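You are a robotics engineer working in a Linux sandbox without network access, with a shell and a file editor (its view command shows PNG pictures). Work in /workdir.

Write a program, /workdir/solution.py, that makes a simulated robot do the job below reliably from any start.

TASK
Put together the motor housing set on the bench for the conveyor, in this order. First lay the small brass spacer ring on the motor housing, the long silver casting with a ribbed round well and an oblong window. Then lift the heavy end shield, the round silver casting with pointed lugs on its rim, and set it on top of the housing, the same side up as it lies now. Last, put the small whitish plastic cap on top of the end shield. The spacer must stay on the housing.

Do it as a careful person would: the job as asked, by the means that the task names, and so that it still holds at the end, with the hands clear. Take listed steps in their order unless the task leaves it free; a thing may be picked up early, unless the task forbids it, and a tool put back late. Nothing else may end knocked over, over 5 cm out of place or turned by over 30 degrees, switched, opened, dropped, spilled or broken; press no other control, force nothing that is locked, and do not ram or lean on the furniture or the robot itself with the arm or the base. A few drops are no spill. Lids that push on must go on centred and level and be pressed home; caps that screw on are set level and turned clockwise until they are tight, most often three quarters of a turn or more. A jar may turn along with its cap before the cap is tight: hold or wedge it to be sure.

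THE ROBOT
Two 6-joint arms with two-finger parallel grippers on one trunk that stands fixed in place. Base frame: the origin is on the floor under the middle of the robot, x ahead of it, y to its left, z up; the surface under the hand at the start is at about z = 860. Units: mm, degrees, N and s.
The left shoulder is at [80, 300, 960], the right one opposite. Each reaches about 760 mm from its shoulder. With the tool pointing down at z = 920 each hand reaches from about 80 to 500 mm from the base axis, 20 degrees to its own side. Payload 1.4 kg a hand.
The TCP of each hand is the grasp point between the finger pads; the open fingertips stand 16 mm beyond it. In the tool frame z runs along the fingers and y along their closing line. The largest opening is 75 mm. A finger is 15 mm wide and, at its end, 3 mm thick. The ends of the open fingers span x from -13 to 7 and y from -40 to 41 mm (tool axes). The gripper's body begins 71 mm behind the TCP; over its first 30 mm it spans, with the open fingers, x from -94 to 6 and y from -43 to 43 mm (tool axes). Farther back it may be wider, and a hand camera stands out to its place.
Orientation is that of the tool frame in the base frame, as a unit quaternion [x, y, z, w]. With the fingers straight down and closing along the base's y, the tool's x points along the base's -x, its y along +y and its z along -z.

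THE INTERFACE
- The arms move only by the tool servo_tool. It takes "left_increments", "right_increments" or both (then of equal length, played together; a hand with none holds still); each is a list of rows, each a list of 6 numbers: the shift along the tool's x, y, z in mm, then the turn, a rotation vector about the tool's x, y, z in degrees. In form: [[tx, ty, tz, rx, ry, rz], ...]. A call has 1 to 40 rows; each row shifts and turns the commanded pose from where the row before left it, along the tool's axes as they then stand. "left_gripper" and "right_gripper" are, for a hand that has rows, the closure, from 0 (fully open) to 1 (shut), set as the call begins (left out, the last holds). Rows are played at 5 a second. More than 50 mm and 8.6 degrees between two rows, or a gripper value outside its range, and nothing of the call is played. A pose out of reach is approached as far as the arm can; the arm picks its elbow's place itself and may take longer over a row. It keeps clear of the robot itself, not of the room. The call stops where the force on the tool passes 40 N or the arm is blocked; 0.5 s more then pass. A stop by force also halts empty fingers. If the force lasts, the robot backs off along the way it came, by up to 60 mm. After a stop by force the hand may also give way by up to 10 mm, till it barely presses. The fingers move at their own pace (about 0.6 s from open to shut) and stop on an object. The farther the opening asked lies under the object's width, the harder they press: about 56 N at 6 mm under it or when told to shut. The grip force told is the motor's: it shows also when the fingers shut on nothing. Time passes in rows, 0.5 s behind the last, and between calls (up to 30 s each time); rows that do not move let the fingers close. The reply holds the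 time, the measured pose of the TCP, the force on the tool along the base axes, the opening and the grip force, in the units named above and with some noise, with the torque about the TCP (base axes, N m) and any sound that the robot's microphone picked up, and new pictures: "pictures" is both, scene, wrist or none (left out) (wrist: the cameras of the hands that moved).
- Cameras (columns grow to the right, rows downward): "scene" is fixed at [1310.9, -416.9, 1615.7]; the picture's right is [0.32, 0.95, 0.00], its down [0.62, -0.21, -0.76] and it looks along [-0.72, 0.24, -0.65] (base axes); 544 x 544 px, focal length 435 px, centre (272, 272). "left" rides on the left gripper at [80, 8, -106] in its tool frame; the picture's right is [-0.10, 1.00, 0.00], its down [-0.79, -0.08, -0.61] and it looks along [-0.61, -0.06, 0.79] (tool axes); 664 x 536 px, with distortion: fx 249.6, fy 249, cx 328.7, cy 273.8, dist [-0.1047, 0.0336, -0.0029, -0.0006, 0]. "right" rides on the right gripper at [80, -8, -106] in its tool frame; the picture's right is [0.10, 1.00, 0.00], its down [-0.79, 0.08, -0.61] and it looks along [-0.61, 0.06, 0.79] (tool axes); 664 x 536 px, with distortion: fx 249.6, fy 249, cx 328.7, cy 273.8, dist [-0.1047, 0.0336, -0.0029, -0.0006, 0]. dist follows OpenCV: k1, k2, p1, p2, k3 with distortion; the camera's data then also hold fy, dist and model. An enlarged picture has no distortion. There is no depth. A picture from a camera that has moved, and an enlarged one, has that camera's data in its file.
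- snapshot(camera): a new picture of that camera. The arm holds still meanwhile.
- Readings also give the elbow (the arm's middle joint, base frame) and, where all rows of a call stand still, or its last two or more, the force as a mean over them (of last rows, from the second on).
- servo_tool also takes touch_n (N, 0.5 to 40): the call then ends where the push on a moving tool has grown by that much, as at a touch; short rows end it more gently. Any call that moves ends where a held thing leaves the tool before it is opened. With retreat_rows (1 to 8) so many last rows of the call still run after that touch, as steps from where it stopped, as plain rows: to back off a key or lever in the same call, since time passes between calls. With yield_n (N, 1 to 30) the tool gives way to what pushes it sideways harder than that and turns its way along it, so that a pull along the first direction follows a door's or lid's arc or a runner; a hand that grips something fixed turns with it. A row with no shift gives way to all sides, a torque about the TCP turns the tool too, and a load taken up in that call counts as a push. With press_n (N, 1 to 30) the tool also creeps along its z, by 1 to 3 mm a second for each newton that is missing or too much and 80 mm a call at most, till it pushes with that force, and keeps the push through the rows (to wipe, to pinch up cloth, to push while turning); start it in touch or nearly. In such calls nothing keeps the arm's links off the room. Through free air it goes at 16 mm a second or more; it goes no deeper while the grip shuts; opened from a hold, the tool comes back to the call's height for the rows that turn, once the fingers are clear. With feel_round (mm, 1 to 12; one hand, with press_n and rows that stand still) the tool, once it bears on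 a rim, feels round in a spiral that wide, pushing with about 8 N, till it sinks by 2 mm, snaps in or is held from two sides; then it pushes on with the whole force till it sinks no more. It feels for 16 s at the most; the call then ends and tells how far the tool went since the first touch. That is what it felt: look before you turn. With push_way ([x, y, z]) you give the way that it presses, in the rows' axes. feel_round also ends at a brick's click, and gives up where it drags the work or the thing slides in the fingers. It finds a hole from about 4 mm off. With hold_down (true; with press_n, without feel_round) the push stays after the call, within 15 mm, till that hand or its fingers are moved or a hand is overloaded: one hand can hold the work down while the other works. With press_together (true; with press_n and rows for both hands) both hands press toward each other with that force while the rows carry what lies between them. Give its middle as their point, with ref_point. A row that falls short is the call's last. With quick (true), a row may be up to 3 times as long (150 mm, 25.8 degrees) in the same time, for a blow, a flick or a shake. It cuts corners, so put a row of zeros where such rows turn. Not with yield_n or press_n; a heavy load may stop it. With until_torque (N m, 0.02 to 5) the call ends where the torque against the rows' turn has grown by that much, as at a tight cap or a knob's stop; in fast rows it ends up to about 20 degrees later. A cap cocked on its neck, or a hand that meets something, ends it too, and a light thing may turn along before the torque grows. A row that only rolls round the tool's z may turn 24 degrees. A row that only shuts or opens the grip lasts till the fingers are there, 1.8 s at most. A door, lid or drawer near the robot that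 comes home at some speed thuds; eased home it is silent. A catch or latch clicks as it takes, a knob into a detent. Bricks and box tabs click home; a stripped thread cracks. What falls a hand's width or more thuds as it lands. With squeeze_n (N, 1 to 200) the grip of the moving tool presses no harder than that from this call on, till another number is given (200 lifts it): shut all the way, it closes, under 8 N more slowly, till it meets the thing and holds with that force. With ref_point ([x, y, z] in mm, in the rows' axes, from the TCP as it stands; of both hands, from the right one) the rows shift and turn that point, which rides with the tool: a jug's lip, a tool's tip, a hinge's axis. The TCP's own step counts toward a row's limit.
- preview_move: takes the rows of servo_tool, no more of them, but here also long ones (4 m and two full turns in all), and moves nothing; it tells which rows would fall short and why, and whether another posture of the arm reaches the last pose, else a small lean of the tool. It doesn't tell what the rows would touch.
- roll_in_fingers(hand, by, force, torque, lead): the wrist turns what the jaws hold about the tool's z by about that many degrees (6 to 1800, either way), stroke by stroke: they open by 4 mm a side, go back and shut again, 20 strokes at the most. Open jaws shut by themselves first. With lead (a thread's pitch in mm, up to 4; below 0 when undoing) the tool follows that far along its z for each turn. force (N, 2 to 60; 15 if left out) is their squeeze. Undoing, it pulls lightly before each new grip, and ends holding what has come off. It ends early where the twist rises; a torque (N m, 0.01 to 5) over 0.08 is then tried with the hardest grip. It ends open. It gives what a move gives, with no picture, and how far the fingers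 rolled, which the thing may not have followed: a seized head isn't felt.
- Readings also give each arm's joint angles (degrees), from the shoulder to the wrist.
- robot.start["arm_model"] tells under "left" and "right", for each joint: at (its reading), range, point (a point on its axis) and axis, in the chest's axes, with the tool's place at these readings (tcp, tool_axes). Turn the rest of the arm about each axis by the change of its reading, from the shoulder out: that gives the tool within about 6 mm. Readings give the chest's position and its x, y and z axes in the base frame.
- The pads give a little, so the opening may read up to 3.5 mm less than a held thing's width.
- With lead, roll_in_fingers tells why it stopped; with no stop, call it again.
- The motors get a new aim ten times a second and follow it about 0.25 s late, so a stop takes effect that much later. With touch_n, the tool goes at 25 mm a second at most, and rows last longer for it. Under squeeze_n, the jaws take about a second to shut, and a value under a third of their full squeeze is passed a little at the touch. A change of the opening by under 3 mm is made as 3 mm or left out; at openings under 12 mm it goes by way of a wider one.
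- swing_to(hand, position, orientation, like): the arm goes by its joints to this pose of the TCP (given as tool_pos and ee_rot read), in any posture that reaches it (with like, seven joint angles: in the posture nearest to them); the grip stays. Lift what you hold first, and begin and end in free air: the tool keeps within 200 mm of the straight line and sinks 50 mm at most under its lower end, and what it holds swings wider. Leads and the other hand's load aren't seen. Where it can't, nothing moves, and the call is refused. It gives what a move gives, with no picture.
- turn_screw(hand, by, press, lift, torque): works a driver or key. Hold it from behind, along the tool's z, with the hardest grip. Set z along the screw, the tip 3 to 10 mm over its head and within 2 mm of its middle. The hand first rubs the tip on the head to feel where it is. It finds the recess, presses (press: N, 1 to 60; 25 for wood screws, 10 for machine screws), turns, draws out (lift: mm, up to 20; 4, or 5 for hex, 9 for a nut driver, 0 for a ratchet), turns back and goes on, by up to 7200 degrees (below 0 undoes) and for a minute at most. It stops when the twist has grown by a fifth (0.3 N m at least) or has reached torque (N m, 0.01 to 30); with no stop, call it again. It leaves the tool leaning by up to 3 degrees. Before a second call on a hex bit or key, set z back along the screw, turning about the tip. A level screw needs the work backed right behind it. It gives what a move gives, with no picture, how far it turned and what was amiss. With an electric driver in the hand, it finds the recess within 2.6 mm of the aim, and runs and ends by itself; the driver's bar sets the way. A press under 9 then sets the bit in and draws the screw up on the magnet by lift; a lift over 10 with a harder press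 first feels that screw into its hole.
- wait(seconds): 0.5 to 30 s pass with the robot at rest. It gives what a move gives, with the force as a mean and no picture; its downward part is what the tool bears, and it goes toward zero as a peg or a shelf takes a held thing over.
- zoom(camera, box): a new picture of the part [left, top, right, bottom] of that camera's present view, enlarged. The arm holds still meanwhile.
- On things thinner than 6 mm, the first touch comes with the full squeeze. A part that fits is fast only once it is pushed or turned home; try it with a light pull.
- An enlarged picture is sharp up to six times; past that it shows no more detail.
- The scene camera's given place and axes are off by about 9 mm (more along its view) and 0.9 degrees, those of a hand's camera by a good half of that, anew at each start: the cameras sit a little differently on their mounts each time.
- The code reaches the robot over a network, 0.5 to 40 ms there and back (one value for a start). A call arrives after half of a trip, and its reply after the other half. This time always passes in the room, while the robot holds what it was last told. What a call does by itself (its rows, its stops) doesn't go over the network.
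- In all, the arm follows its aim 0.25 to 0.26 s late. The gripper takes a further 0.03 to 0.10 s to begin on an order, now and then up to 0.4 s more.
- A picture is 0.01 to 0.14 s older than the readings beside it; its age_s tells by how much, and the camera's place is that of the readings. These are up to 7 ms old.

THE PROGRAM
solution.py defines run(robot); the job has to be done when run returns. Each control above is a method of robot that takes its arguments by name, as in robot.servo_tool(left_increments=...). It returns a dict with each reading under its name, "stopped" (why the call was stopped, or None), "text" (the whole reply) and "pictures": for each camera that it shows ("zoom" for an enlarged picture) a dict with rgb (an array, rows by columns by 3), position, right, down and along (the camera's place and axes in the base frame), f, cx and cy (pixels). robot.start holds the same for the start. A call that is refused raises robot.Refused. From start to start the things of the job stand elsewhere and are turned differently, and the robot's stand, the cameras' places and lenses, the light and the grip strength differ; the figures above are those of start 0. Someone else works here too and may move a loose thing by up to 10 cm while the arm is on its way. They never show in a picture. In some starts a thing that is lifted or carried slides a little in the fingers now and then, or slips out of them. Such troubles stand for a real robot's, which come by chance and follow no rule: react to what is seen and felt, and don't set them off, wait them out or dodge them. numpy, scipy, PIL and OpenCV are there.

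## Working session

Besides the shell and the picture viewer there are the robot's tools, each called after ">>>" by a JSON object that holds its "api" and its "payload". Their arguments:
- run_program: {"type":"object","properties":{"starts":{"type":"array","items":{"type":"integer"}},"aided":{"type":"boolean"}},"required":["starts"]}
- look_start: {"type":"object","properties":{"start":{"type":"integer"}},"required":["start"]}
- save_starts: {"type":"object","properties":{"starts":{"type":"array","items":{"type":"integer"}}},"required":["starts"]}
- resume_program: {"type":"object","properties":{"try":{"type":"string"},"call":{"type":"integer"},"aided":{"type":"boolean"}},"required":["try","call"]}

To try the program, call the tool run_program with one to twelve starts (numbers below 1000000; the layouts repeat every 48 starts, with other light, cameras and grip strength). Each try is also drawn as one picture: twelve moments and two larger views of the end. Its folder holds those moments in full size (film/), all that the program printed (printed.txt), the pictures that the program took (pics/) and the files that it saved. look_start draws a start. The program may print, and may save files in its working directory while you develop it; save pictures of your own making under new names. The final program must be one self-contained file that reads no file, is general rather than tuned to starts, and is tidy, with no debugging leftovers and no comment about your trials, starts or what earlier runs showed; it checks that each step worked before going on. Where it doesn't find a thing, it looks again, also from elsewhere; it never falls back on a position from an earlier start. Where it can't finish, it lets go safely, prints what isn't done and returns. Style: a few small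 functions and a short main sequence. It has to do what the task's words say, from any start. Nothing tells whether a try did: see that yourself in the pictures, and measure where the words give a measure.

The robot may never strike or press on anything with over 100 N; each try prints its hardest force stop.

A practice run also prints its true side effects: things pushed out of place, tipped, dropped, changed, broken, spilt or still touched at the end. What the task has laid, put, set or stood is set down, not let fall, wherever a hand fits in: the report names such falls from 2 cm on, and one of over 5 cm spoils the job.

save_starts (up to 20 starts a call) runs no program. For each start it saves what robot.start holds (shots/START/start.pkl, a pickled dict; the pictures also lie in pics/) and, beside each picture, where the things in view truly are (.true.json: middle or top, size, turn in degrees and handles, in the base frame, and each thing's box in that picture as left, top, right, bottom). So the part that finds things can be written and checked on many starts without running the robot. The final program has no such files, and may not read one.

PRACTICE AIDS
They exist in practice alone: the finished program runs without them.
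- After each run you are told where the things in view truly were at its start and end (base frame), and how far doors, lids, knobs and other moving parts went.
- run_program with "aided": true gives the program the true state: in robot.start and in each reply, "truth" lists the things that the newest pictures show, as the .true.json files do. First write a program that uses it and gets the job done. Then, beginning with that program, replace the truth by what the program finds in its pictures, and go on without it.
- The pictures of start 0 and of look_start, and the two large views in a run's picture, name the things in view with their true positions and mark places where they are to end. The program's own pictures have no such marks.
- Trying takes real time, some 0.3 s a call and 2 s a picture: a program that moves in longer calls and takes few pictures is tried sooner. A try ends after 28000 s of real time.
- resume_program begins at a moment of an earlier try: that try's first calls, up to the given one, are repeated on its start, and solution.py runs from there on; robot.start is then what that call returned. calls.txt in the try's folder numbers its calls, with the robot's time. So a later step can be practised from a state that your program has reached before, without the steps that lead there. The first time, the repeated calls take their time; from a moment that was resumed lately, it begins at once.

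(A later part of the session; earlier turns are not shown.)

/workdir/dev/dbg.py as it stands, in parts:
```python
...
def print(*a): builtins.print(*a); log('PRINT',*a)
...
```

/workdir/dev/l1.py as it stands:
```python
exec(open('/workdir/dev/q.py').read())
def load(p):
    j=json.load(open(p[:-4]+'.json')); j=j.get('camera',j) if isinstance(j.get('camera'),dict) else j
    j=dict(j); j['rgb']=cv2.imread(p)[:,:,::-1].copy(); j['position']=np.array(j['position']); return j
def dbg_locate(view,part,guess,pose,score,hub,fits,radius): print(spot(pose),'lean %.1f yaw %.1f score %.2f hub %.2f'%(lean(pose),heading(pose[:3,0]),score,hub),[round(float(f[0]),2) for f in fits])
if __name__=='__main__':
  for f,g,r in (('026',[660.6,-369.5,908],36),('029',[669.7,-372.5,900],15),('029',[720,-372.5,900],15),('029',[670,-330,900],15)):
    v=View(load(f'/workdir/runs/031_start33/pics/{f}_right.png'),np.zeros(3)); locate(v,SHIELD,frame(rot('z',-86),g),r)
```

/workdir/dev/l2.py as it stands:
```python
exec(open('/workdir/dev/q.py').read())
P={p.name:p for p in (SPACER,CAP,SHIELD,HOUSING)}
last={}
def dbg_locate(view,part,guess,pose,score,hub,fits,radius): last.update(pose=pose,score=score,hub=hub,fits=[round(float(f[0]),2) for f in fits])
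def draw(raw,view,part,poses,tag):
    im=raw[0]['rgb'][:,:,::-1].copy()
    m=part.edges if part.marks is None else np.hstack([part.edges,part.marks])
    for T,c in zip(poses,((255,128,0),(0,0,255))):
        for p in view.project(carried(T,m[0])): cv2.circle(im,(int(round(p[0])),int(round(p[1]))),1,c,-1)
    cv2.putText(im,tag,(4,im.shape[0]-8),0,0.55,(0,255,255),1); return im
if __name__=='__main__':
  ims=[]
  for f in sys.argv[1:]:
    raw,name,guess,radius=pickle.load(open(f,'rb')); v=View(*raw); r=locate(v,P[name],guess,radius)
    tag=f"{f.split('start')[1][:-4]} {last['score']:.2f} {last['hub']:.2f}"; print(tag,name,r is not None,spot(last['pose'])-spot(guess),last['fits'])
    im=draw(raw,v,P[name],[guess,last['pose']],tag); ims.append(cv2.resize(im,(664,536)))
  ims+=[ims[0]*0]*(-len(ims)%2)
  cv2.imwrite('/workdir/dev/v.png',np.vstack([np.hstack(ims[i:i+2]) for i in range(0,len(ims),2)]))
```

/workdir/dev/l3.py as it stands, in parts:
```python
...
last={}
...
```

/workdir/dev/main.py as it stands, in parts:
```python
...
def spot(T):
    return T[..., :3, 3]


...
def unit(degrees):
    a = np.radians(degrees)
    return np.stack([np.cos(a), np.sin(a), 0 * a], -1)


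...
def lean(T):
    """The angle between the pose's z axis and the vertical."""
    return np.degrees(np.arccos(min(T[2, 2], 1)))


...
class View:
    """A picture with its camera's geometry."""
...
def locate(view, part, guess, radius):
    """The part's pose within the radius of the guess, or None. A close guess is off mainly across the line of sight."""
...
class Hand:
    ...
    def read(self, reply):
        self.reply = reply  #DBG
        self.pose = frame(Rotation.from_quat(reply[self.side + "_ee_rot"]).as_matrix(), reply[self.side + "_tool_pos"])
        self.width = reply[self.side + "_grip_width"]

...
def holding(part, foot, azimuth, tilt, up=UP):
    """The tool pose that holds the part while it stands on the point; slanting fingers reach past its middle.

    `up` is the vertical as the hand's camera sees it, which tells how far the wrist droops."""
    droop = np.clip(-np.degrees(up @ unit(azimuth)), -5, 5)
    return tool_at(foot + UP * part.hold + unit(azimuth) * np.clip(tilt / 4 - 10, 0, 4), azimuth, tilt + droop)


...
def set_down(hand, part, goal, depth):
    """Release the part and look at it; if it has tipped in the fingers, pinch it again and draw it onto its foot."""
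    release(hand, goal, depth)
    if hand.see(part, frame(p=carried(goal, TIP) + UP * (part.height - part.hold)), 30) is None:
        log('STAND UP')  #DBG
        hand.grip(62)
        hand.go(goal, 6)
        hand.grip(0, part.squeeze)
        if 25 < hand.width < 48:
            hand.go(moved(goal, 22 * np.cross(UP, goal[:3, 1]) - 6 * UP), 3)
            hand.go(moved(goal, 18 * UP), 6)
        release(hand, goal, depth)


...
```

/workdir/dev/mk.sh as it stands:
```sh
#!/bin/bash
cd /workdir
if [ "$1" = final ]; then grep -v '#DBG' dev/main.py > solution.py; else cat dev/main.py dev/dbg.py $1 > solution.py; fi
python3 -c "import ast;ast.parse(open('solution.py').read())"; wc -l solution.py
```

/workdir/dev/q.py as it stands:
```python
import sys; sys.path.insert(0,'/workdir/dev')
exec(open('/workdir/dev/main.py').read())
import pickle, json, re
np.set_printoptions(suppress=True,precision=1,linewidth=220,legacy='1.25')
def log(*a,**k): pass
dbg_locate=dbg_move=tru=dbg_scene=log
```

```bash
cd /workdir; ls -d runs/04[4-7]*; grep -h "LOC\|STAND\|PRINT" runs/04[4-7]*/log.txt | cut -c1-200 | head -20; ls runs/04[4-7]*/*.pkl
```

```text
runs/044_start75
runs/045_start75
runs/046_start79
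runs/046_start81
runs/047_start75
 LOC 1 housing from [1322. -505. 1536.] at [590.3 -95.3 935.9] d [  20.3 -155.3   16.9] lean 0.57 yaw -176.06 score 0.71 hub 0.85 [0.8, 0.1, 0.17, 0.18, 0.23, 0.8, 0.27]
 LOC 2 housing from [ 303. -213. 1166.] at [590.1 -84.  940.9] d [20.3 -0.2 21.9] lean 3.46 yaw -172.85 score 0.66 hub 0.88 [0.87, 0.25, 0.18, 0.22, 0.19, 0.87, 0.28]
 LOC 3 housing from [1322. -505. 1536.] at [589.5 -95.  935.2] d [ 19.7 -11.2  16.2] lean 0.65 yaw -175.92 score 0.7 hub 0.85 [0.83, 0.19, 0.22, 0.16, -0.01, 0.83, 0.83]
 LOC 4 end shield from [1322. -494. 1520.] at [ 561.7 -464.   900.1] d [ -8.3 -84.   -7.9] lean 0.29 yaw 14.44 score 0.67 hub 0.79 [0.72, 0.28, 0.23, 0.35, 0.26, 0.72, 0.28]
 LOC 5 cap from [1322. -494. 1520.] at [461.6 133.2 890.3] d [  61.6 -136.8   10.3] lean 13.68 yaw 0.8 score 0.2 hub 0.17 [0.2, 0.07, 0.16, 0.15, 0.04, 0.15, 0.17]
 LOC 6 cap from [1322. -494. 1520.] at [ 670.9 -129.7 1001.4] d [ 270.9 -149.7  121.4] lean 1.29 yaw 0.01 score 0.27 hub 0.12 [0.2, 0.17, 0.12, 0.15, 0.13, 0.27, 0.22]
 LOC 7 cap from [1322. -494. 1520.] at [278.3 554.5 881.8] d [-121.7   34.5    1.8] lean 15.53 yaw 0.54 score 0.15 hub 0.17 [0.08, 0.09, 0.13, 0.11, 0.07, 0.09, 0.15]
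 LOC 8 cap from [1322. -494. 1520.] at [647.4 277.9 865.5] d [ -2.6   7.9 -14.5] lean 0.91 yaw 0.0 score 0.59 hub 0.74 [0.59, 0.19, 0.08, 0.05, 0.07, 0.59, 0.19]
 LOC 9 housing from [1322. -494. 1520.] at [589.6 -83.8 918.6] d [-0.4  0.3 -0.4] lean 0.65 yaw -175.93 score 0.7 hub 0.86 [0.85, 0.2, 0.15, 0.19, 0.19, 0.85, 0.2]
 LOC 10 spacer from [1322. -494. 1520.] at [428.3 157.5 861.1] d [  28.3 -112.5  -10.9] lean 0.88 yaw 0.0 score 0.63 hub 0.63 [0.63, 0.17, 0.63]
 LOC 11 spacer from [ 335.   -7. 1007.] at [437.3 145.1 883.6] d [-5.8 -1.6 11.6] lean 2.23 yaw 0.03 score 0.59 hub 0.59 [0.59, 0.19, 0.58, 0.19, 0.59, 0.19]
 LOC 12 spacer from [349.  13. 974.] at [436.9 143.3 881.7] d [-0.3 -1.8 -1.9] lean 7.38 yaw -0.08 score 0.55 hub 0.55 [0.54, 0.38, 0.2, 0.54, 0.55]
PRINT Trying again: the part did not stay in the hand.
 LOC 13 housing from [1322. -494. 1520.] at [589.7 -83.8 918.7] d [-0.3  0.2 -0.3] lean 0.66 yaw -175.88 score 0.7 hub 0.86 [0.85, 0.2, 0.19, 0.2, 0.19, 0.85, 0.17]
 LOC 14 spacer from [1322. -494. 1520.] at [443.  146.7 872. ] d [0. 0. 0.] lean 0.88 yaw 0.0 score 0 hub 0.01 []
 LOC 15 spacer from [1322. -494. 1520.] at [400. 270. 872.] d [0. 0. 0.] lean 0.0 yaw 0.0 score 0 hub 0.0 []
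 LOC 16 spacer from [1322. -494. 1520.] at [400.  20. 872.] d [0. 0. 0.] lean 0.0 yaw 0.0 score 0 hub -0.01 []
 LOC 17 spacer from [1322. -494. 1520.] at [270.  583.1 871. ] d [-130.    63.1   -1. ] lean 7.03 yaw -0.01 score 0.21 hub 0.21 [0.21, 0.14, 0.17, 0.13, 0.14]
 LOC 18 spacer from [1322. -494. 1520.] at [650. 270. 872.] d [0. 0. 0.] lean 0.0 yaw 0.0 score 0 hub 0.07 []
 LOC 19 spacer from [1322. -494. 1520.] at [650.  20. 872.] d [0. 0. 0.] lean 0.0 yaw 0.0 score 0 hub -0.0 []
runs/046_start79/loc005.pkl
runs/046_start79/loc006.pkl
runs/046_start79/loc007.pkl
runs/046_start79/loc012.pkl
runs/046_start79/loc014.pkl
runs/046_start79/loc015.pkl
runs/046_start79/loc016.pkl
runs/046_start79/loc017.pkl
runs/046_start79/loc018.pkl
runs/046_start79/loc019.pkl
runs/046_start79/loc020.pkl
runs/046_start79/loc021.pkl
runs/046_start79/loc022.pkl
runs/046_start79/loc023.pkl
runs/046_start79/loc024.pkl
runs/046_start79/loc025.pkl
runs/046_start79/loc026.pkl
runs/046_start79/loc028.pkl
runs/046_start79/loc029.pkl
runs/046_start79/loc031.pkl
runs/046_start79/loc032.pkl
runs/046_start79/loc033.pkl
runs/046_start79/loc034.pkl
runs/046_start79/loc035.pkl
runs/046_start79/loc036.pkl
runs/046_start79/loc037.pkl
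runs/046_start79/loc038.pkl
runs/046_start79/loc039.pkl
runs/046_start79/loc040.pkl
runs/046_start79/loc041.pkl
runs/046_start79/loc044.pkl
runs/046_start79/loc046.pkl
runs/046_start79/loc047.pkl
runs/046_start79/loc048.pkl
runs/046_start79/loc049.pkl
runs/046_start79/loc050.pkl
runs/046_start79/loc051.pkl
runs/046_start79/loc052.pkl
runs/046_start79/loc053.pkl
runs/046_start79/loc054.pkl
runs/046_start79/loc055.pkl
runs/046_start79/loc056.pkl
runs/046_start79/loc057.pkl
runs/046_start79/loc074.pkl
runs/046_start79/loc095.pkl
runs/046_start79/loc116.pkl
runs/046_start81/loc005.pkl
runs/046_start81/loc006.pkl
runs/046_start81/loc007.pkl
runs/046_start81/loc019.pkl
runs/046_start81/loc020.pkl
runs/046_start81/loc023.pkl
runs/046_start81/loc026.pkl
runs/046_start81/loc027.pkl
runs/046_start81/loc028.pkl
runs/046_start81/loc029.pkl
runs/046_start81/loc030.pkl
runs/046_start81/loc031.pkl
runs/046_start81/loc032.pkl
runs/046_start81/loc033.pkl
runs/046_start81/loc034.pkl
runs/046_start81/loc035.pkl
runs/046_start81/loc036.pkl
runs/046_start81/loc039.pkl
runs/046_start81/loc040.pkl
runs/046_start81/loc041.pkl
runs/046_start81/loc042.pkl
runs/046_start81/loc043.pkl
runs/046_start81/loc044.pkl
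runs/046_start81/loc045.pkl
runs/046_start81/loc046.pkl
runs/046_start81/loc047.pkl
runs/046_start81/loc048.pkl
runs/046_start81/loc049.pkl
runs/046_start81/loc052.pkl
runs/046_start81/loc053.pkl
runs/046_start81/loc054.pkl
runs/046_start81/loc055.pkl
runs/046_start81/loc056.pkl
runs/046_start81/loc057.pkl
runs/046_start81/loc058.pkl
runs/046_start81/loc059.pkl
runs/046_start81/loc060.pkl
runs/046_start81/loc061.pkl
runs/046_start81/loc062.pkl
runs/046_start81/loc067.pkl
runs/047_start75/loc001.pkl
runs/047_start75/loc002.pkl
```

```bash
cd /workdir; cut -c1-200 runs/047_start75/log.txt | grep "LOC"; cat >> dev/l3.py <<'E'
exec(open('/workdir/dev/l2.py').read().split("if __name__")[0])
for f in sys.argv[1:]:
    raw,name,guess,radius=pickle.load(open(f,'rb')); v=View(*raw); r=locate(v,P[name],guess,18)
    print(f[-24:],name,r is not None,round(float(last['score']),2),spot(last['pose'])-spot(guess),round(lean(last['pose'])),last['fits'])
E
python3 dev/l3.py runs/047_start75/loc00[12].pkl runs/053_start42/loc009.pkl runs/050_start42/loc039.pkl runs/050_start90/loc042.pkl runs/048_start110/loc047.pkl runs/048_start120/loc045.pkl runs/048_start36/loc035.pkl
```

```text
 LOC 1 cap from [ 496. -135. 1058.] at [694.2 -71.5 999.2] d [ 33.4   1.4 -10.1] lean 13.38 yaw 0.41 score 0.18 hub 0.09 [0.17, 0.06, 0.1, 0.09, 0.1, 0.18, 0.17]
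 LOC 2 cap from [ 487. -139. 1062.] at [ 651.1  -75.8 1020.4] d [-9.7 -3.  11.1] lean 4.27 yaw -0.07 score 0.53 hub 0.65 [0.53, 0.11, 0.12, 0.07, -0.02, 0.53, 0.01]
[(0, 'left', 0.0, -0.06), (1, 'left', 0.91, 0.19), (2, 'left', 0.0, -0.15), (3, 'left', 0.61, 0.27), (4, 'left', 0.79, 0.28), (5, 'left', 0.9, 0.27), (6, 'left', 0.69, 0.3), (7, 'left', 0.81, 0.25), (8, 'left', 0.76, 0.37), (9, 'left', 0.0, 0.0), (10, 'left', 0.0, -0.11), (11, 'left', 0.85, 0.25), (12, 'left', 0.0, -0.08), (13, 'left', 0.79, 0.24), (14, 'left', 0.72, 0.21), (15, 'left', 0.87, 0.27), (16, 'left', 0.74, 0.28), (17, 'left', 0.88, 0.21), (18, 'left', 0.0, -0.06), (19, 'left', 0.67, 0.33), (20, 'left', 0.0, -0.14), (21, 'left', 0.0, -0.13), (22, 'left', 0.0, -0.13), (23, 'left', 0.94, 0.31), (24, 'left', 0.74, 0.36), (25, 'left', 0.67, 0.23), (26, 'left', 0.0, 0.01), (27, 'left', 0.72, 0.18), (28, 'left', 0.76, 0.28), (29, 'left', 0.0, 0.0), (30, 'left', 0.0, 0.01), (31, 'left', 0.86, 0.2), (32, 'left', 0.0, -0.09), (33, 'left', 0.73, 0.17), (34, 'left', 0.0, -0.01), (35, 'left', 0.0, 0.0), (36, 'left', 0.0, -0.01), (37, 'left', 0.81, 0.15), (38, 'left', 0.84, 0.27), (39, 'left', 0.0, -0.01), (40, 'left', 0.87, 0.31), (41, 'left', 0.0, 0.04), (42, 'left', 0.82, 0.26), (43, 'left', 0.0, -0.15), (44, 'left', 0.79, 0.24), (45, 'left', 0.67, 0.25), (46, 'left', 0.75, 0.27), (47, 'left', 0.8, 0.17)]
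('33_start13', 'scene', 0.84, 0.36) ('33_start13', 'hand', 0.94, 0.13) ('33_start13', 'hand', 0.98, 0.15) ('033_start2', 'scene', 0.8, 0.33) ('033_start2', 'hand', 0.9, 0.21) ('033_start2', 'hand', 0.95, 0.25) ('33_start21', 'hand', 0.55, 0.33) ('33_start47', 'scene', 0.82, 0.3) ('33_start47', 'hand', 0.94, 0.18) ('33_start47', 'hand', 0.98, 0.21) ('034_start0', 'scene', 0.76, 0.31) ('034_start0', 'hand', 0.85, 0.15) ('034_start0', 'hand', 0.93, 0.19) ('034_start2', 'scene', 0.8, 0.33) ('034_start2', 'hand', 0.9, 0.21) ('034_start2', 'scene', 0.76, 0.33) ('34_start47', 'scene', 0.81, 0.3) ('34_start47', 'hand', 0.95, 0.18) ('34_start47', 'hand', 0.98, 0.21) ('035_start0', 'scene', 0.76, 0.31) ('035_start0', 'hand', 0.8, 0.23) ('035_start0', 'hand', 0.82, 0.28) ('035_start1', 'scene', 0.9, 0.36) ('035_start1', 'hand', 0.94, 0.28) ('035_start1', 'scene', 0.69, 0.28) ('35_start10', 'scene', 0.84, 0.32) ('35_start10', 'hand', 0.78, 0.27) ('35_start10', 'scene', 0.59, 0.4) ('35_start11', 'hand', 0.93, 0.24) ('35_start14', 'hand', 0.82, 0.26) ('35_start14', 'hand', 0.72, 0.27) ('035_start4', 'scene', 0.78, 0.32) ('035_start4', 'hand', 0.93, 0.27) ('035_start4', 'hand', 0.91, 0.29) ('035_start5', 'scene', 0.79, 0.33) ('035_start5', 'hand', 0.56, 0.4) ('035_start5', 'hand', 0.52, 0.38) ('035_start8', 'hand', 0.95, 0.32) ('035_start8', 'hand', 0.98, 0.31) false -0.016603904
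false -0.030801574
s/047_start75/loc001.pkl cap False 0.18 [-37.5  -6.5  -1.3] 8 [0.17, 0.06, 0.12, 0.18, 0.18, 0.18, 0.17]
s/047_start75/loc002.pkl cap True 0.53 [-9.7 -3.  11.1] 4 [0.53, 0.11, -0.02, 0.11, 0.21, 0.53, 0.15]
s/053_start42/loc009.pkl cap True 0.39 [10.4 -0.9  1.9] 3 [0.22, 0.38, 0.08, 0.09, 0.04, 0.39, 0.08]
s/050_start42/loc039.pkl cap True 0.42 [18.8 -5.4  3.5] 3 [0.2, 0.42, 0.11, 0.08, 0.12, 0.42, 0.2]
s/050_start90/loc042.pkl cap True 0.44 [ 9.4 -0.5  3.2] 3 [0.19, 0.44, 0.18, 0.04, 0.15, 0.44, 0.2]
/048_start110/loc047.pkl cap True 0.41 [ 3.1 -4.5 -0.3] 2 [0.41, 0.16, 0.14, -0.01, 0.25, 0.41, 0.11]
/048_start120/loc045.pkl cap True 0.42 [3.1 2.8 1. ] 1 [0.42, 0.12, 0.08, 0.03, 0.06, 0.42, 0.08]
s/048_start36/loc035.pkl cap True 0.45 [-3.8 -2.3  1.9] 4 [0.19, 0.07, 0.07, 0.45, 0.05, 0.45, 0.07]
```

```bash
cd /workdir; python3 - <<'E'
s=open('dev/main.py').read()
def rep(a,b):
    global s
    assert s.count(a)==1,(s.count(a),a); s=s.replace(a,b)
rep("np.clip(-np.degrees(up @ unit(azimuth)), -5, 5)","np.clip(-np.degrees(up @ unit(azimuth)), 0, 5)")
rep("(part.height - part.hold)), 30) is None","(part.height - part.hold)), 18) is None")
open('dev/main.py','w').write(s)
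E
dev/mk.sh
```

```text
1038 solution.py
```

>>> {"api": "run_program", "payload": {"starts": [42,90,186,234,138,84,132,81,129,116,79,61], "aided": true}}

```text
start 42: the program ran to its end; ended at 441 s after 254 calls; force stops 0; side effects: none; picture: runs/055_start42/film.png
truly, at the start (base frame, mm): twelve millimetre brass spacer middle [464.0, 333.0, 866.0], turned -145.0 degrees; motor housing middle [712.0, 120.0, 899.0], turned -178.0 degrees; end shield middle [563.0, -281.0, 884.0], turned 28.0 degrees; blanking cap middle [760.0, 315.0, 870.0], turned 104.0 degrees
truly, at the end (base frame, mm): motor housing middle [713.0, 120.0, 899.0], turned -179.0 degrees; end shield middle [660.0, 117.0, 962.0], turned -21.0 degrees; blanking cap middle [664.0, 112.0, 996.0], turned 94.0 degrees
truly, parts that move: kitchen scale tare button slides from 0 (shut) to 2 (open) mm: -0 at the start, -0 to -0 on the way, -0 at the end; gauge plunger slides from 0 (shut) to 35 (open) mm: -0 at the start, -0 to -0 on the way, -0 at the end; mains switch turns from -45 (shut) to 45 (open) degrees: 45 at the start, 45 to 45 on the way, 45 at the end; heater start button slides from 0 (shut) to 4 (open) mm: -0 at the start, -0 to -0 on the way, -0 at the end; end zone switch turns from -45 (shut) to 45 (open) degrees: 0 at the start, 0 to 0 on the way, 0 at the end
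Trying again: the spacer did not come up with the hand.
Done.

start 90: the program ran to its end; ended at 456 s after 275 calls; force stops 0; side effects: none; picture: runs/055_start90/film.png
truly, at the start (base frame, mm): twelve millimetre brass spacer middle [464.0, 333.0, 866.0], turned -145.0 degrees; motor housing middle [712.0, 120.0, 899.0], turned -178.0 degrees; end shield middle [563.0, -281.0, 884.0], turned 28.0 degrees; blanking cap middle [760.0, 315.0, 870.0], turned 104.0 degrees
truly, at the end (base frame, mm): motor housing middle [713.0, 120.0, 899.0], turned -179.0 degrees; end shield middle [662.0, 117.0, 962.0], turned -19.0 degrees; blanking cap middle [668.0, 113.0, 996.0], turned 94.0 degrees
truly, parts that move: kitchen scale tare button slides from 0 (shut) to 2 (open) mm: -0 at the start, -0 to -0 on the way, -0 at the end; gauge plunger slides from 0 (shut) to 35 (open) mm: -0 at the start, -0 to -0 on the way, -0 at the end; mains switch turns from -45 (shut) to 45 (open) degrees: 45 at the start, 45 to 45 on the way, 45 at the end; heater start button slides from 0 (shut) to 4 (open) mm: -0 at the start, -0 to -0 on the way, -0 at the end; end zone switch turns from -45 (shut) to 45 (open) degrees: 0 at the start, 0 to 0 on the way, 0 at the end
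Trying again: the spacer is not where it was.
Done.

start 186: the program ran to its end; ended at 488 s after 173 calls; force stops 0; side effects: none; picture: runs/055_start186/film.png
truly, at the start (base frame, mm): twelve millimetre brass spacer middle [464.0, 333.0, 866.0], turned -145.0 degrees; motor housing middle [712.0, 120.0, 899.0], turned -178.0 degrees; end shield middle [563.0, -281.0, 884.0], turned 28.0 degrees; blanking cap middle [760.0, 315.0, 870.0], turned 104.0 degrees
truly, at the end (base frame, mm): twelve millimetre brass spacer middle [714.0, 138.0, 923.0], turned -91.0 degrees; motor housing middle [712.0, 120.0, 899.0], turned -178.0 degrees; end shield middle [563.0, -281.0, 884.0], turned 28.0 degrees; blanking cap middle [760.0, 315.0, 870.0], turned 104.0 degrees
truly, parts that move: kitchen scale tare button slides from 0 (shut) to 2 (open) mm: -0 at the start, -0 to -0 on the way, -0 at the end
Trying again: the part did not stay in the hand.
Trying again: the spacer is not where it was.
Trying again: the spacer cannot be brought to its place.
Trying again: the spacer cannot be brought to its place.
Trying again: the spacer cannot be brought to its place.
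Trying again: the spacer cannot be brought to its place.
Trying again: the spacer cannot be brought to its place.
Trying again: the spacer cannot be brought to its place.
Trying again: the spacer cannot be brought to its place.
Not done: the spacer on the housing, the end shield on the housing, the cap on the end shield (the spacer would not stay on the housing).

start 234: the program ran to its end; ended at 553 s after 285 calls; force stops 0; side effects: none; picture: runs/055_start234/film.png
truly, at the start (base frame, mm): twelve millimetre brass spacer middle [464.0, 333.0, 866.0], turned -145.0 degrees; motor housing middle [712.0, 120.0, 899.0], turned -178.0 degrees; end shield middle [563.0, -281.0, 884.0], turned 28.0 degrees; blanking cap middle [760.0, 315.0, 870.0], turned 104.0 degrees; kitchen scale tare button middle [704.0, 645.0, 879.0], slid to -0.0 (shut 0.0, open 2.0)
truly, at the end (base frame, mm): motor housing middle [713.0, 120.0, 899.0], turned -179.0 degrees; end shield middle [667.0, 117.0, 962.0], turned -25.0 degrees; blanking cap middle [668.0, 111.0, 996.0], turned 93.0 degrees
truly, parts that move: kitchen scale tare button slides from 0 (shut) to 2 (open) mm: -0 at the start, -0 to -0 on the way, -0 at the end; gauge plunger slides from 0 (shut) to 35 (open) mm: -0 at the start, -0 to -0 on the way, -0 at the end; mains switch turns from -45 (shut) to 45 (open) degrees: 45 at the start, 45 to 45 on the way, 45 at the end; heater start button slides from 0 (shut) to 4 (open) mm: -0 at the start, -0 to -0 on the way, -0 at the end; end zone switch turns from -45 (shut) to 45 (open) degrees: 0 at the start, 0 to 0 on the way, 0 at the end
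Trying again: the spacer is not where it was.
Done.

start 138: the program ran to its end; ended at 642 s after 343 calls; force stops 0; side effects: none; picture: runs/055_start138/film.png
truly, at the start (base frame, mm): twelve millimetre brass spacer middle [464.0, 333.0, 866.0], turned -145.0 degrees; motor housing middle [712.0, 120.0, 899.0], turned -178.0 degrees; end shield middle [563.0, -281.0, 884.0], turned 28.0 degrees; blanking cap middle [760.0, 315.0, 870.0], turned 104.0 degrees
truly, at the end (base frame, mm): motor housing middle [712.0, 120.0, 899.0], turned -179.0 degrees; end shield middle [672.0, 119.0, 962.0], turned -30.0 degrees; blanking cap middle [677.0, 116.0, 996.0], turned 93.0 degrees
truly, parts that move: kitchen scale tare button slides from 0 (shut) to 2 (open) mm: -0 at the start, -0 to -0 on the way, -0 at the end; mains switch turns from -45 (shut) to 45 (open) degrees: 45 at the start, 45 to 45 on the way, 45 at the end; heater start button slides from 0 (shut) to 4 (open) mm: -0 at the start, -0 to -0 on the way, -0 at the end; end zone switch turns from -45 (shut) to 45 (open) degrees: 0 at the start, 0 to 0 on the way, 0 at the end
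Trying again: the spacer is not where it was.
Done.

start 84: the program ran to its end; ended at 312 s after 202 calls; force stops 0; side effects: none; picture: runs/055_start84/film.png
truly, at the start (base frame, mm): twelve millimetre brass spacer middle [432.0, 400.0, 866.0], turned -119.0 degrees; motor housing middle [710.0, 98.0, 899.0], turned -180.0 degrees; end shield middle [624.0, -239.0, 884.0], turned -90.0 degrees; blanking cap middle [763.0, 319.0, 870.0], turned -58.0 degrees; steel pinion middle [740.0, -500.0, 871.0], turned -90.0 degrees; kitchen scale tare button middle [704.0, 745.0, 879.0], slid to -0.0 (shut 0.0, open 2.0)
truly, at the end (base frame, mm): motor housing middle [710.0, 98.0, 899.0], turned 180.0 degrees; end shield middle [663.0, 93.0, 962.0], turned -106.0 degrees; blanking cap middle [659.0, 92.0, 996.0], turned -79.0 degrees
truly, parts that move: kitchen scale tare button slides from 0 (shut) to 2 (open) mm: -0 at the start, -0 to -0 on the way, -0 at the end; gauge plunger slides from 0 (shut) to 35 (open) mm: -0 at the start, -0 to -0 on the way, -0 at the end; end zone switch turns from -45 (shut) to 45 (open) degrees: 0 at the start, 0 to 0 on the way, 0 at the end; mains switch turns from -45 (shut) to 45 (open) degrees: 45 at the start, 45 to 45 on the way, 45 at the end; line switch turns from -45 (shut) to 45 (open) degrees: 0 at the start, 0 to 0 on the way, 0 at the end; heater start button slides from 0 (shut) to 4 (open) mm: -0 at the start, -0 to -0 on the way, -0 at the end
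Done.

start 132: the program ran to its end; ended at 435 s after 221 calls; force stops 0; side effects: none; picture: runs/055_start132/film.png
truly, at the start (base frame, mm): twelve millimetre brass spacer middle [432.0, 400.0, 866.0], turned -119.0 degrees; motor housing middle [710.0, 98.0, 899.0], turned -180.0 degrees; end shield middle [624.0, -239.0, 884.0], turned -90.0 degrees; blanking cap middle [763.0, 319.0, 870.0], turned -58.0 degrees; steel pinion middle [740.0, -500.0, 871.0], turned -90.0 degrees; kitchen scale tare button middle [704.0, 745.0, 879.0], slid to -0.0 (shut 0.0, open 2.0)
truly, at the end (base frame, mm): motor housing middle [710.0, 98.0, 899.0], turned 180.0 degrees; end shield middle [666.0, 90.0, 962.0], turned -104.0 degrees; blanking cap middle [663.0, 90.0, 996.0], turned -75.0 degrees
truly, parts that move: kitchen scale tare button slides from 0 (shut) to 2 (open) mm: -0 at the start, -0 to -0 on the way, -0 at the end; gauge plunger slides from 0 (shut) to 35 (open) mm: -0 at the start, -0 to -0 on the way, -0 at the end; end zone switch turns from -45 (shut) to 45 (open) degrees: 0 at the start, 0 to 0 on the way, 0 at the end; mains switch turns from -45 (shut) to 45 (open) degrees: 45 at the start, 45 to 45 on the way, 45 at the end; line switch turns from -45 (shut) to 45 (open) degrees: 0 at the start, 0 to 0 on the way, 0 at the end; heater start button slides from 0 (shut) to 4 (open) mm: -0 at the start, -0 to -0 on the way, -0 at the end
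Trying again: the cap is not where it was.
Done.

start 81: the program ran to its end; ended at 393 s after 239 calls; force stops 0; side effects: none; picture: runs/055_start81/film.png
truly, at the start (base frame, mm): twelve millimetre brass spacer middle [460.0, 251.0, 866.0], turned -37.0 degrees; motor housing middle [581.0, 6.0, 899.0], turned 14.0 degrees; end shield middle [667.0, -371.0, 884.0], turned -88.0 degrees; blanking cap middle [748.0, 233.0, 870.0], turned 2.0 degrees
truly, at the end (base frame, mm): motor housing middle [581.0, 6.0, 899.0], turned 14.0 degrees; end shield middle [629.0, 13.0, 962.0], turned -88.0 degrees; blanking cap middle [620.0, 15.0, 996.0], turned -18.0 degrees
truly, parts that move: kitchen scale tare button slides from 0 (shut) to 2 (open) mm: -0 at the start, -0 to -0 on the way, -0 at the end; gauge plunger slides from 0 (shut) to 35 (open) mm: -0 at the start, -0 to -0 on the way, -0 at the end; end zone switch turns from -45 (shut) to 45 (open) degrees: 0 at the start, 0 to 0 on the way, 0 at the end; mains switch turns from -45 (shut) to 45 (open) degrees: 45 at the start, 45 to 45 on the way, 45 at the end; line switch turns from -45 (shut) to 45 (open) degrees: 0 at the start, 0 to 0 on the way, 0 at the end; heater start button slides from 0 (shut) to 4 (open) mm: -0 at the start, -0 to -0 on the way, -0 at the end
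Done.

start 129: the program ran to its end; ended at 392 s after 240 calls; force stops 0; side effects: none; picture: runs/055_start129/film.png
truly, at the start (base frame, mm): twelve millimetre brass spacer middle [460.0, 251.0, 866.0], turned -37.0 degrees; motor housing middle [581.0, 6.0, 899.0], turned 14.0 degrees; end shield middle [667.0, -371.0, 884.0], turned -88.0 degrees; blanking cap middle [748.0, 233.0, 870.0], turned 2.0 degrees
truly, at the end (base frame, mm): motor housing middle [581.0, 6.0, 899.0], turned 14.0 degrees; end shield middle [628.0, 13.0, 962.0], turned -88.0 degrees; blanking cap middle [626.0, 11.0, 996.0], turned -18.0 degrees
truly, parts that move: kitchen scale tare button slides from 0 (shut) to 2 (open) mm: -0 at the start, -0 to -0 on the way, -0 at the end; gauge plunger slides from 0 (shut) to 35 (open) mm: -0 at the start, -0 to -0 on the way, -0 at the end; end zone switch turns from -45 (shut) to 45 (open) degrees: 0 at the start, 0 to 0 on the way, 0 at the end; mains switch turns from -45 (shut) to 45 (open) degrees: 45 at the start, 45 to 45 on the way, 45 at the end; line switch turns from -45 (shut) to 45 (open) degrees: 0 at the start, 0 to 0 on the way, 0 at the end; heater start button slides from 0 (shut) to 4 (open) mm: -0 at the start, -0 to -0 on the way, -0 at the end
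Done.

start 116: the program ran to its end; ended at 350 s after 235 calls; force stops 0; side effects: none; picture: runs/055_start116/film.png
truly, at the start (base frame, mm): twelve millimetre brass spacer middle [500.0, 385.0, 866.0], turned -103.0 degrees; motor housing middle [687.0, 29.0, 899.0], turned -178.0 degrees; end shield middle [563.0, -404.0, 884.0], turned -180.0 degrees; blanking cap middle [599.0, 230.0, 870.0], turned -124.0 degrees; kitchen scale middle [690.0, 600.0, 869.0], turned -90.0 degrees
truly, at the end (base frame, mm): twelve millimetre brass spacer middle [633.0, 31.0, 923.0], turned -133.0 degrees; motor housing middle [687.0, 29.0, 899.0], turned -178.0 degrees; end shield middle [645.0, 19.0, 962.0], turned -179.0 degrees; blanking cap middle [644.0, 26.0, 996.0], turned -144.0 degrees
truly, parts that move: kitchen scale tare button slides from 0 (shut) to 2 (open) mm: -0 at the start, -0 to -0 on the way, -0 at the end; heater start button slides from 0 (shut) to 4 (open) mm: -0 at the start, -0 to -0 on the way, -0 at the end; line switch turns from -45 (shut) to 45 (open) degrees: 0 at the start, 0 to 0 on the way, 0 at the end; end zone switch turns from -45 (shut) to 45 (open) degrees: 0 at the start, 0 to 0 on the way, 0 at the end; index button slides from 0 (shut) to 4 (open) mm: -0 at the start, -0 to -0 on the way, -0 at the end; mains switch turns from -45 (shut) to 45 (open) degrees: 45 at the start, 45 to 45 on the way, 45 at the end; gauge plunger slides from 0 (shut) to 35 (open) mm: -0 at the start, -0 to -0 on the way, -0 at the end; emergency stop slides from 0 (shut) to 8 (open) mm: 0 at the start, 0 to 0 on the way, 0 at the end
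Trying again: the arm did not get to its place.
Done.

start 79: the program ran to its end; ended at 367 s after 247 calls; force stops 0; side effects: none; picture: runs/055_start79/film.png
truly, at the start (base frame, mm): twelve millimetre brass spacer middle [438.0, 129.0, 866.0], turned -71.0 degrees; motor housing middle [629.0, -99.0, 899.0], turned -175.0 degrees; end shield middle [566.0, -482.0, 884.0], turned 15.0 degrees; blanking cap middle [658.0, 246.0, 870.0], turned 171.0 degrees; kitchen scale middle [740.0, 550.0, 869.0], turned -90.0 degrees; ball bearing middle [828.0, 240.0, 872.0], turned -90.0 degrees
truly, at the end (base frame, mm): motor housing middle [629.0, -98.0, 899.0], turned -175.0 degrees; end shield middle [583.0, -107.0, 962.0], turned 29.0 degrees; blanking cap middle [585.0, -111.0, 996.0], turned 131.0 degrees
truly, parts that move: gauge plunger slides from 0 (shut) to 35 (open) mm: -0 at the start, -0 to -0 on the way, -0 at the end; kitchen scale tare button slides from 0 (shut) to 2 (open) mm: -0 at the start, -0 to -0 on the way, -0 at the end; heater start button slides from 0 (shut) to 4 (open) mm: -0 at the start, -0 to -0 on the way, -0 at the end; mains switch turns from -45 (shut) to 45 (open) degrees: 45 at the start, 45 to 45 on the way, 45 at the end
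Done.

start 61: the program ran to its end; ended at 299 s after 211 calls; force stops 0; side effects: none; picture: runs/055_start61/film.png
truly, at the start (base frame, mm): twelve millimetre brass spacer middle [538.0, 296.0, 866.0], turned 79.0 degrees; motor housing middle [519.0, 80.0, 899.0], turned 0.0 degrees; end shield middle [513.0, -350.0, 884.0], turned -144.0 degrees; blanking cap middle [616.0, 294.0, 870.0], turned -120.0 degrees; kitchen scale middle [740.0, 650.0, 869.0], turned -90.0 degrees
truly, at the end (base frame, mm): motor housing middle [519.0, 80.0, 899.0], turned 0.0 degrees; end shield middle [561.0, 71.0, 962.0], turned -156.0 degrees; blanking cap middle [564.0, 76.0, 996.0], turned -109.0 degrees
truly, parts that move: kitchen scale tare button slides from 0 (shut) to 2 (open) mm: -0 at the start, -0 to -0 on the way, -0 at the end; gauge plunger slides from 0 (shut) to 35 (open) mm: -0 at the start, -0 to -0 on the way, -0 at the end; heater start button slides from 0 (shut) to 4 (open) mm: -0 at the start, -0 to -0 on the way, -0 at the end
Trying again: the end shield did not follow the hand.
Done.
```

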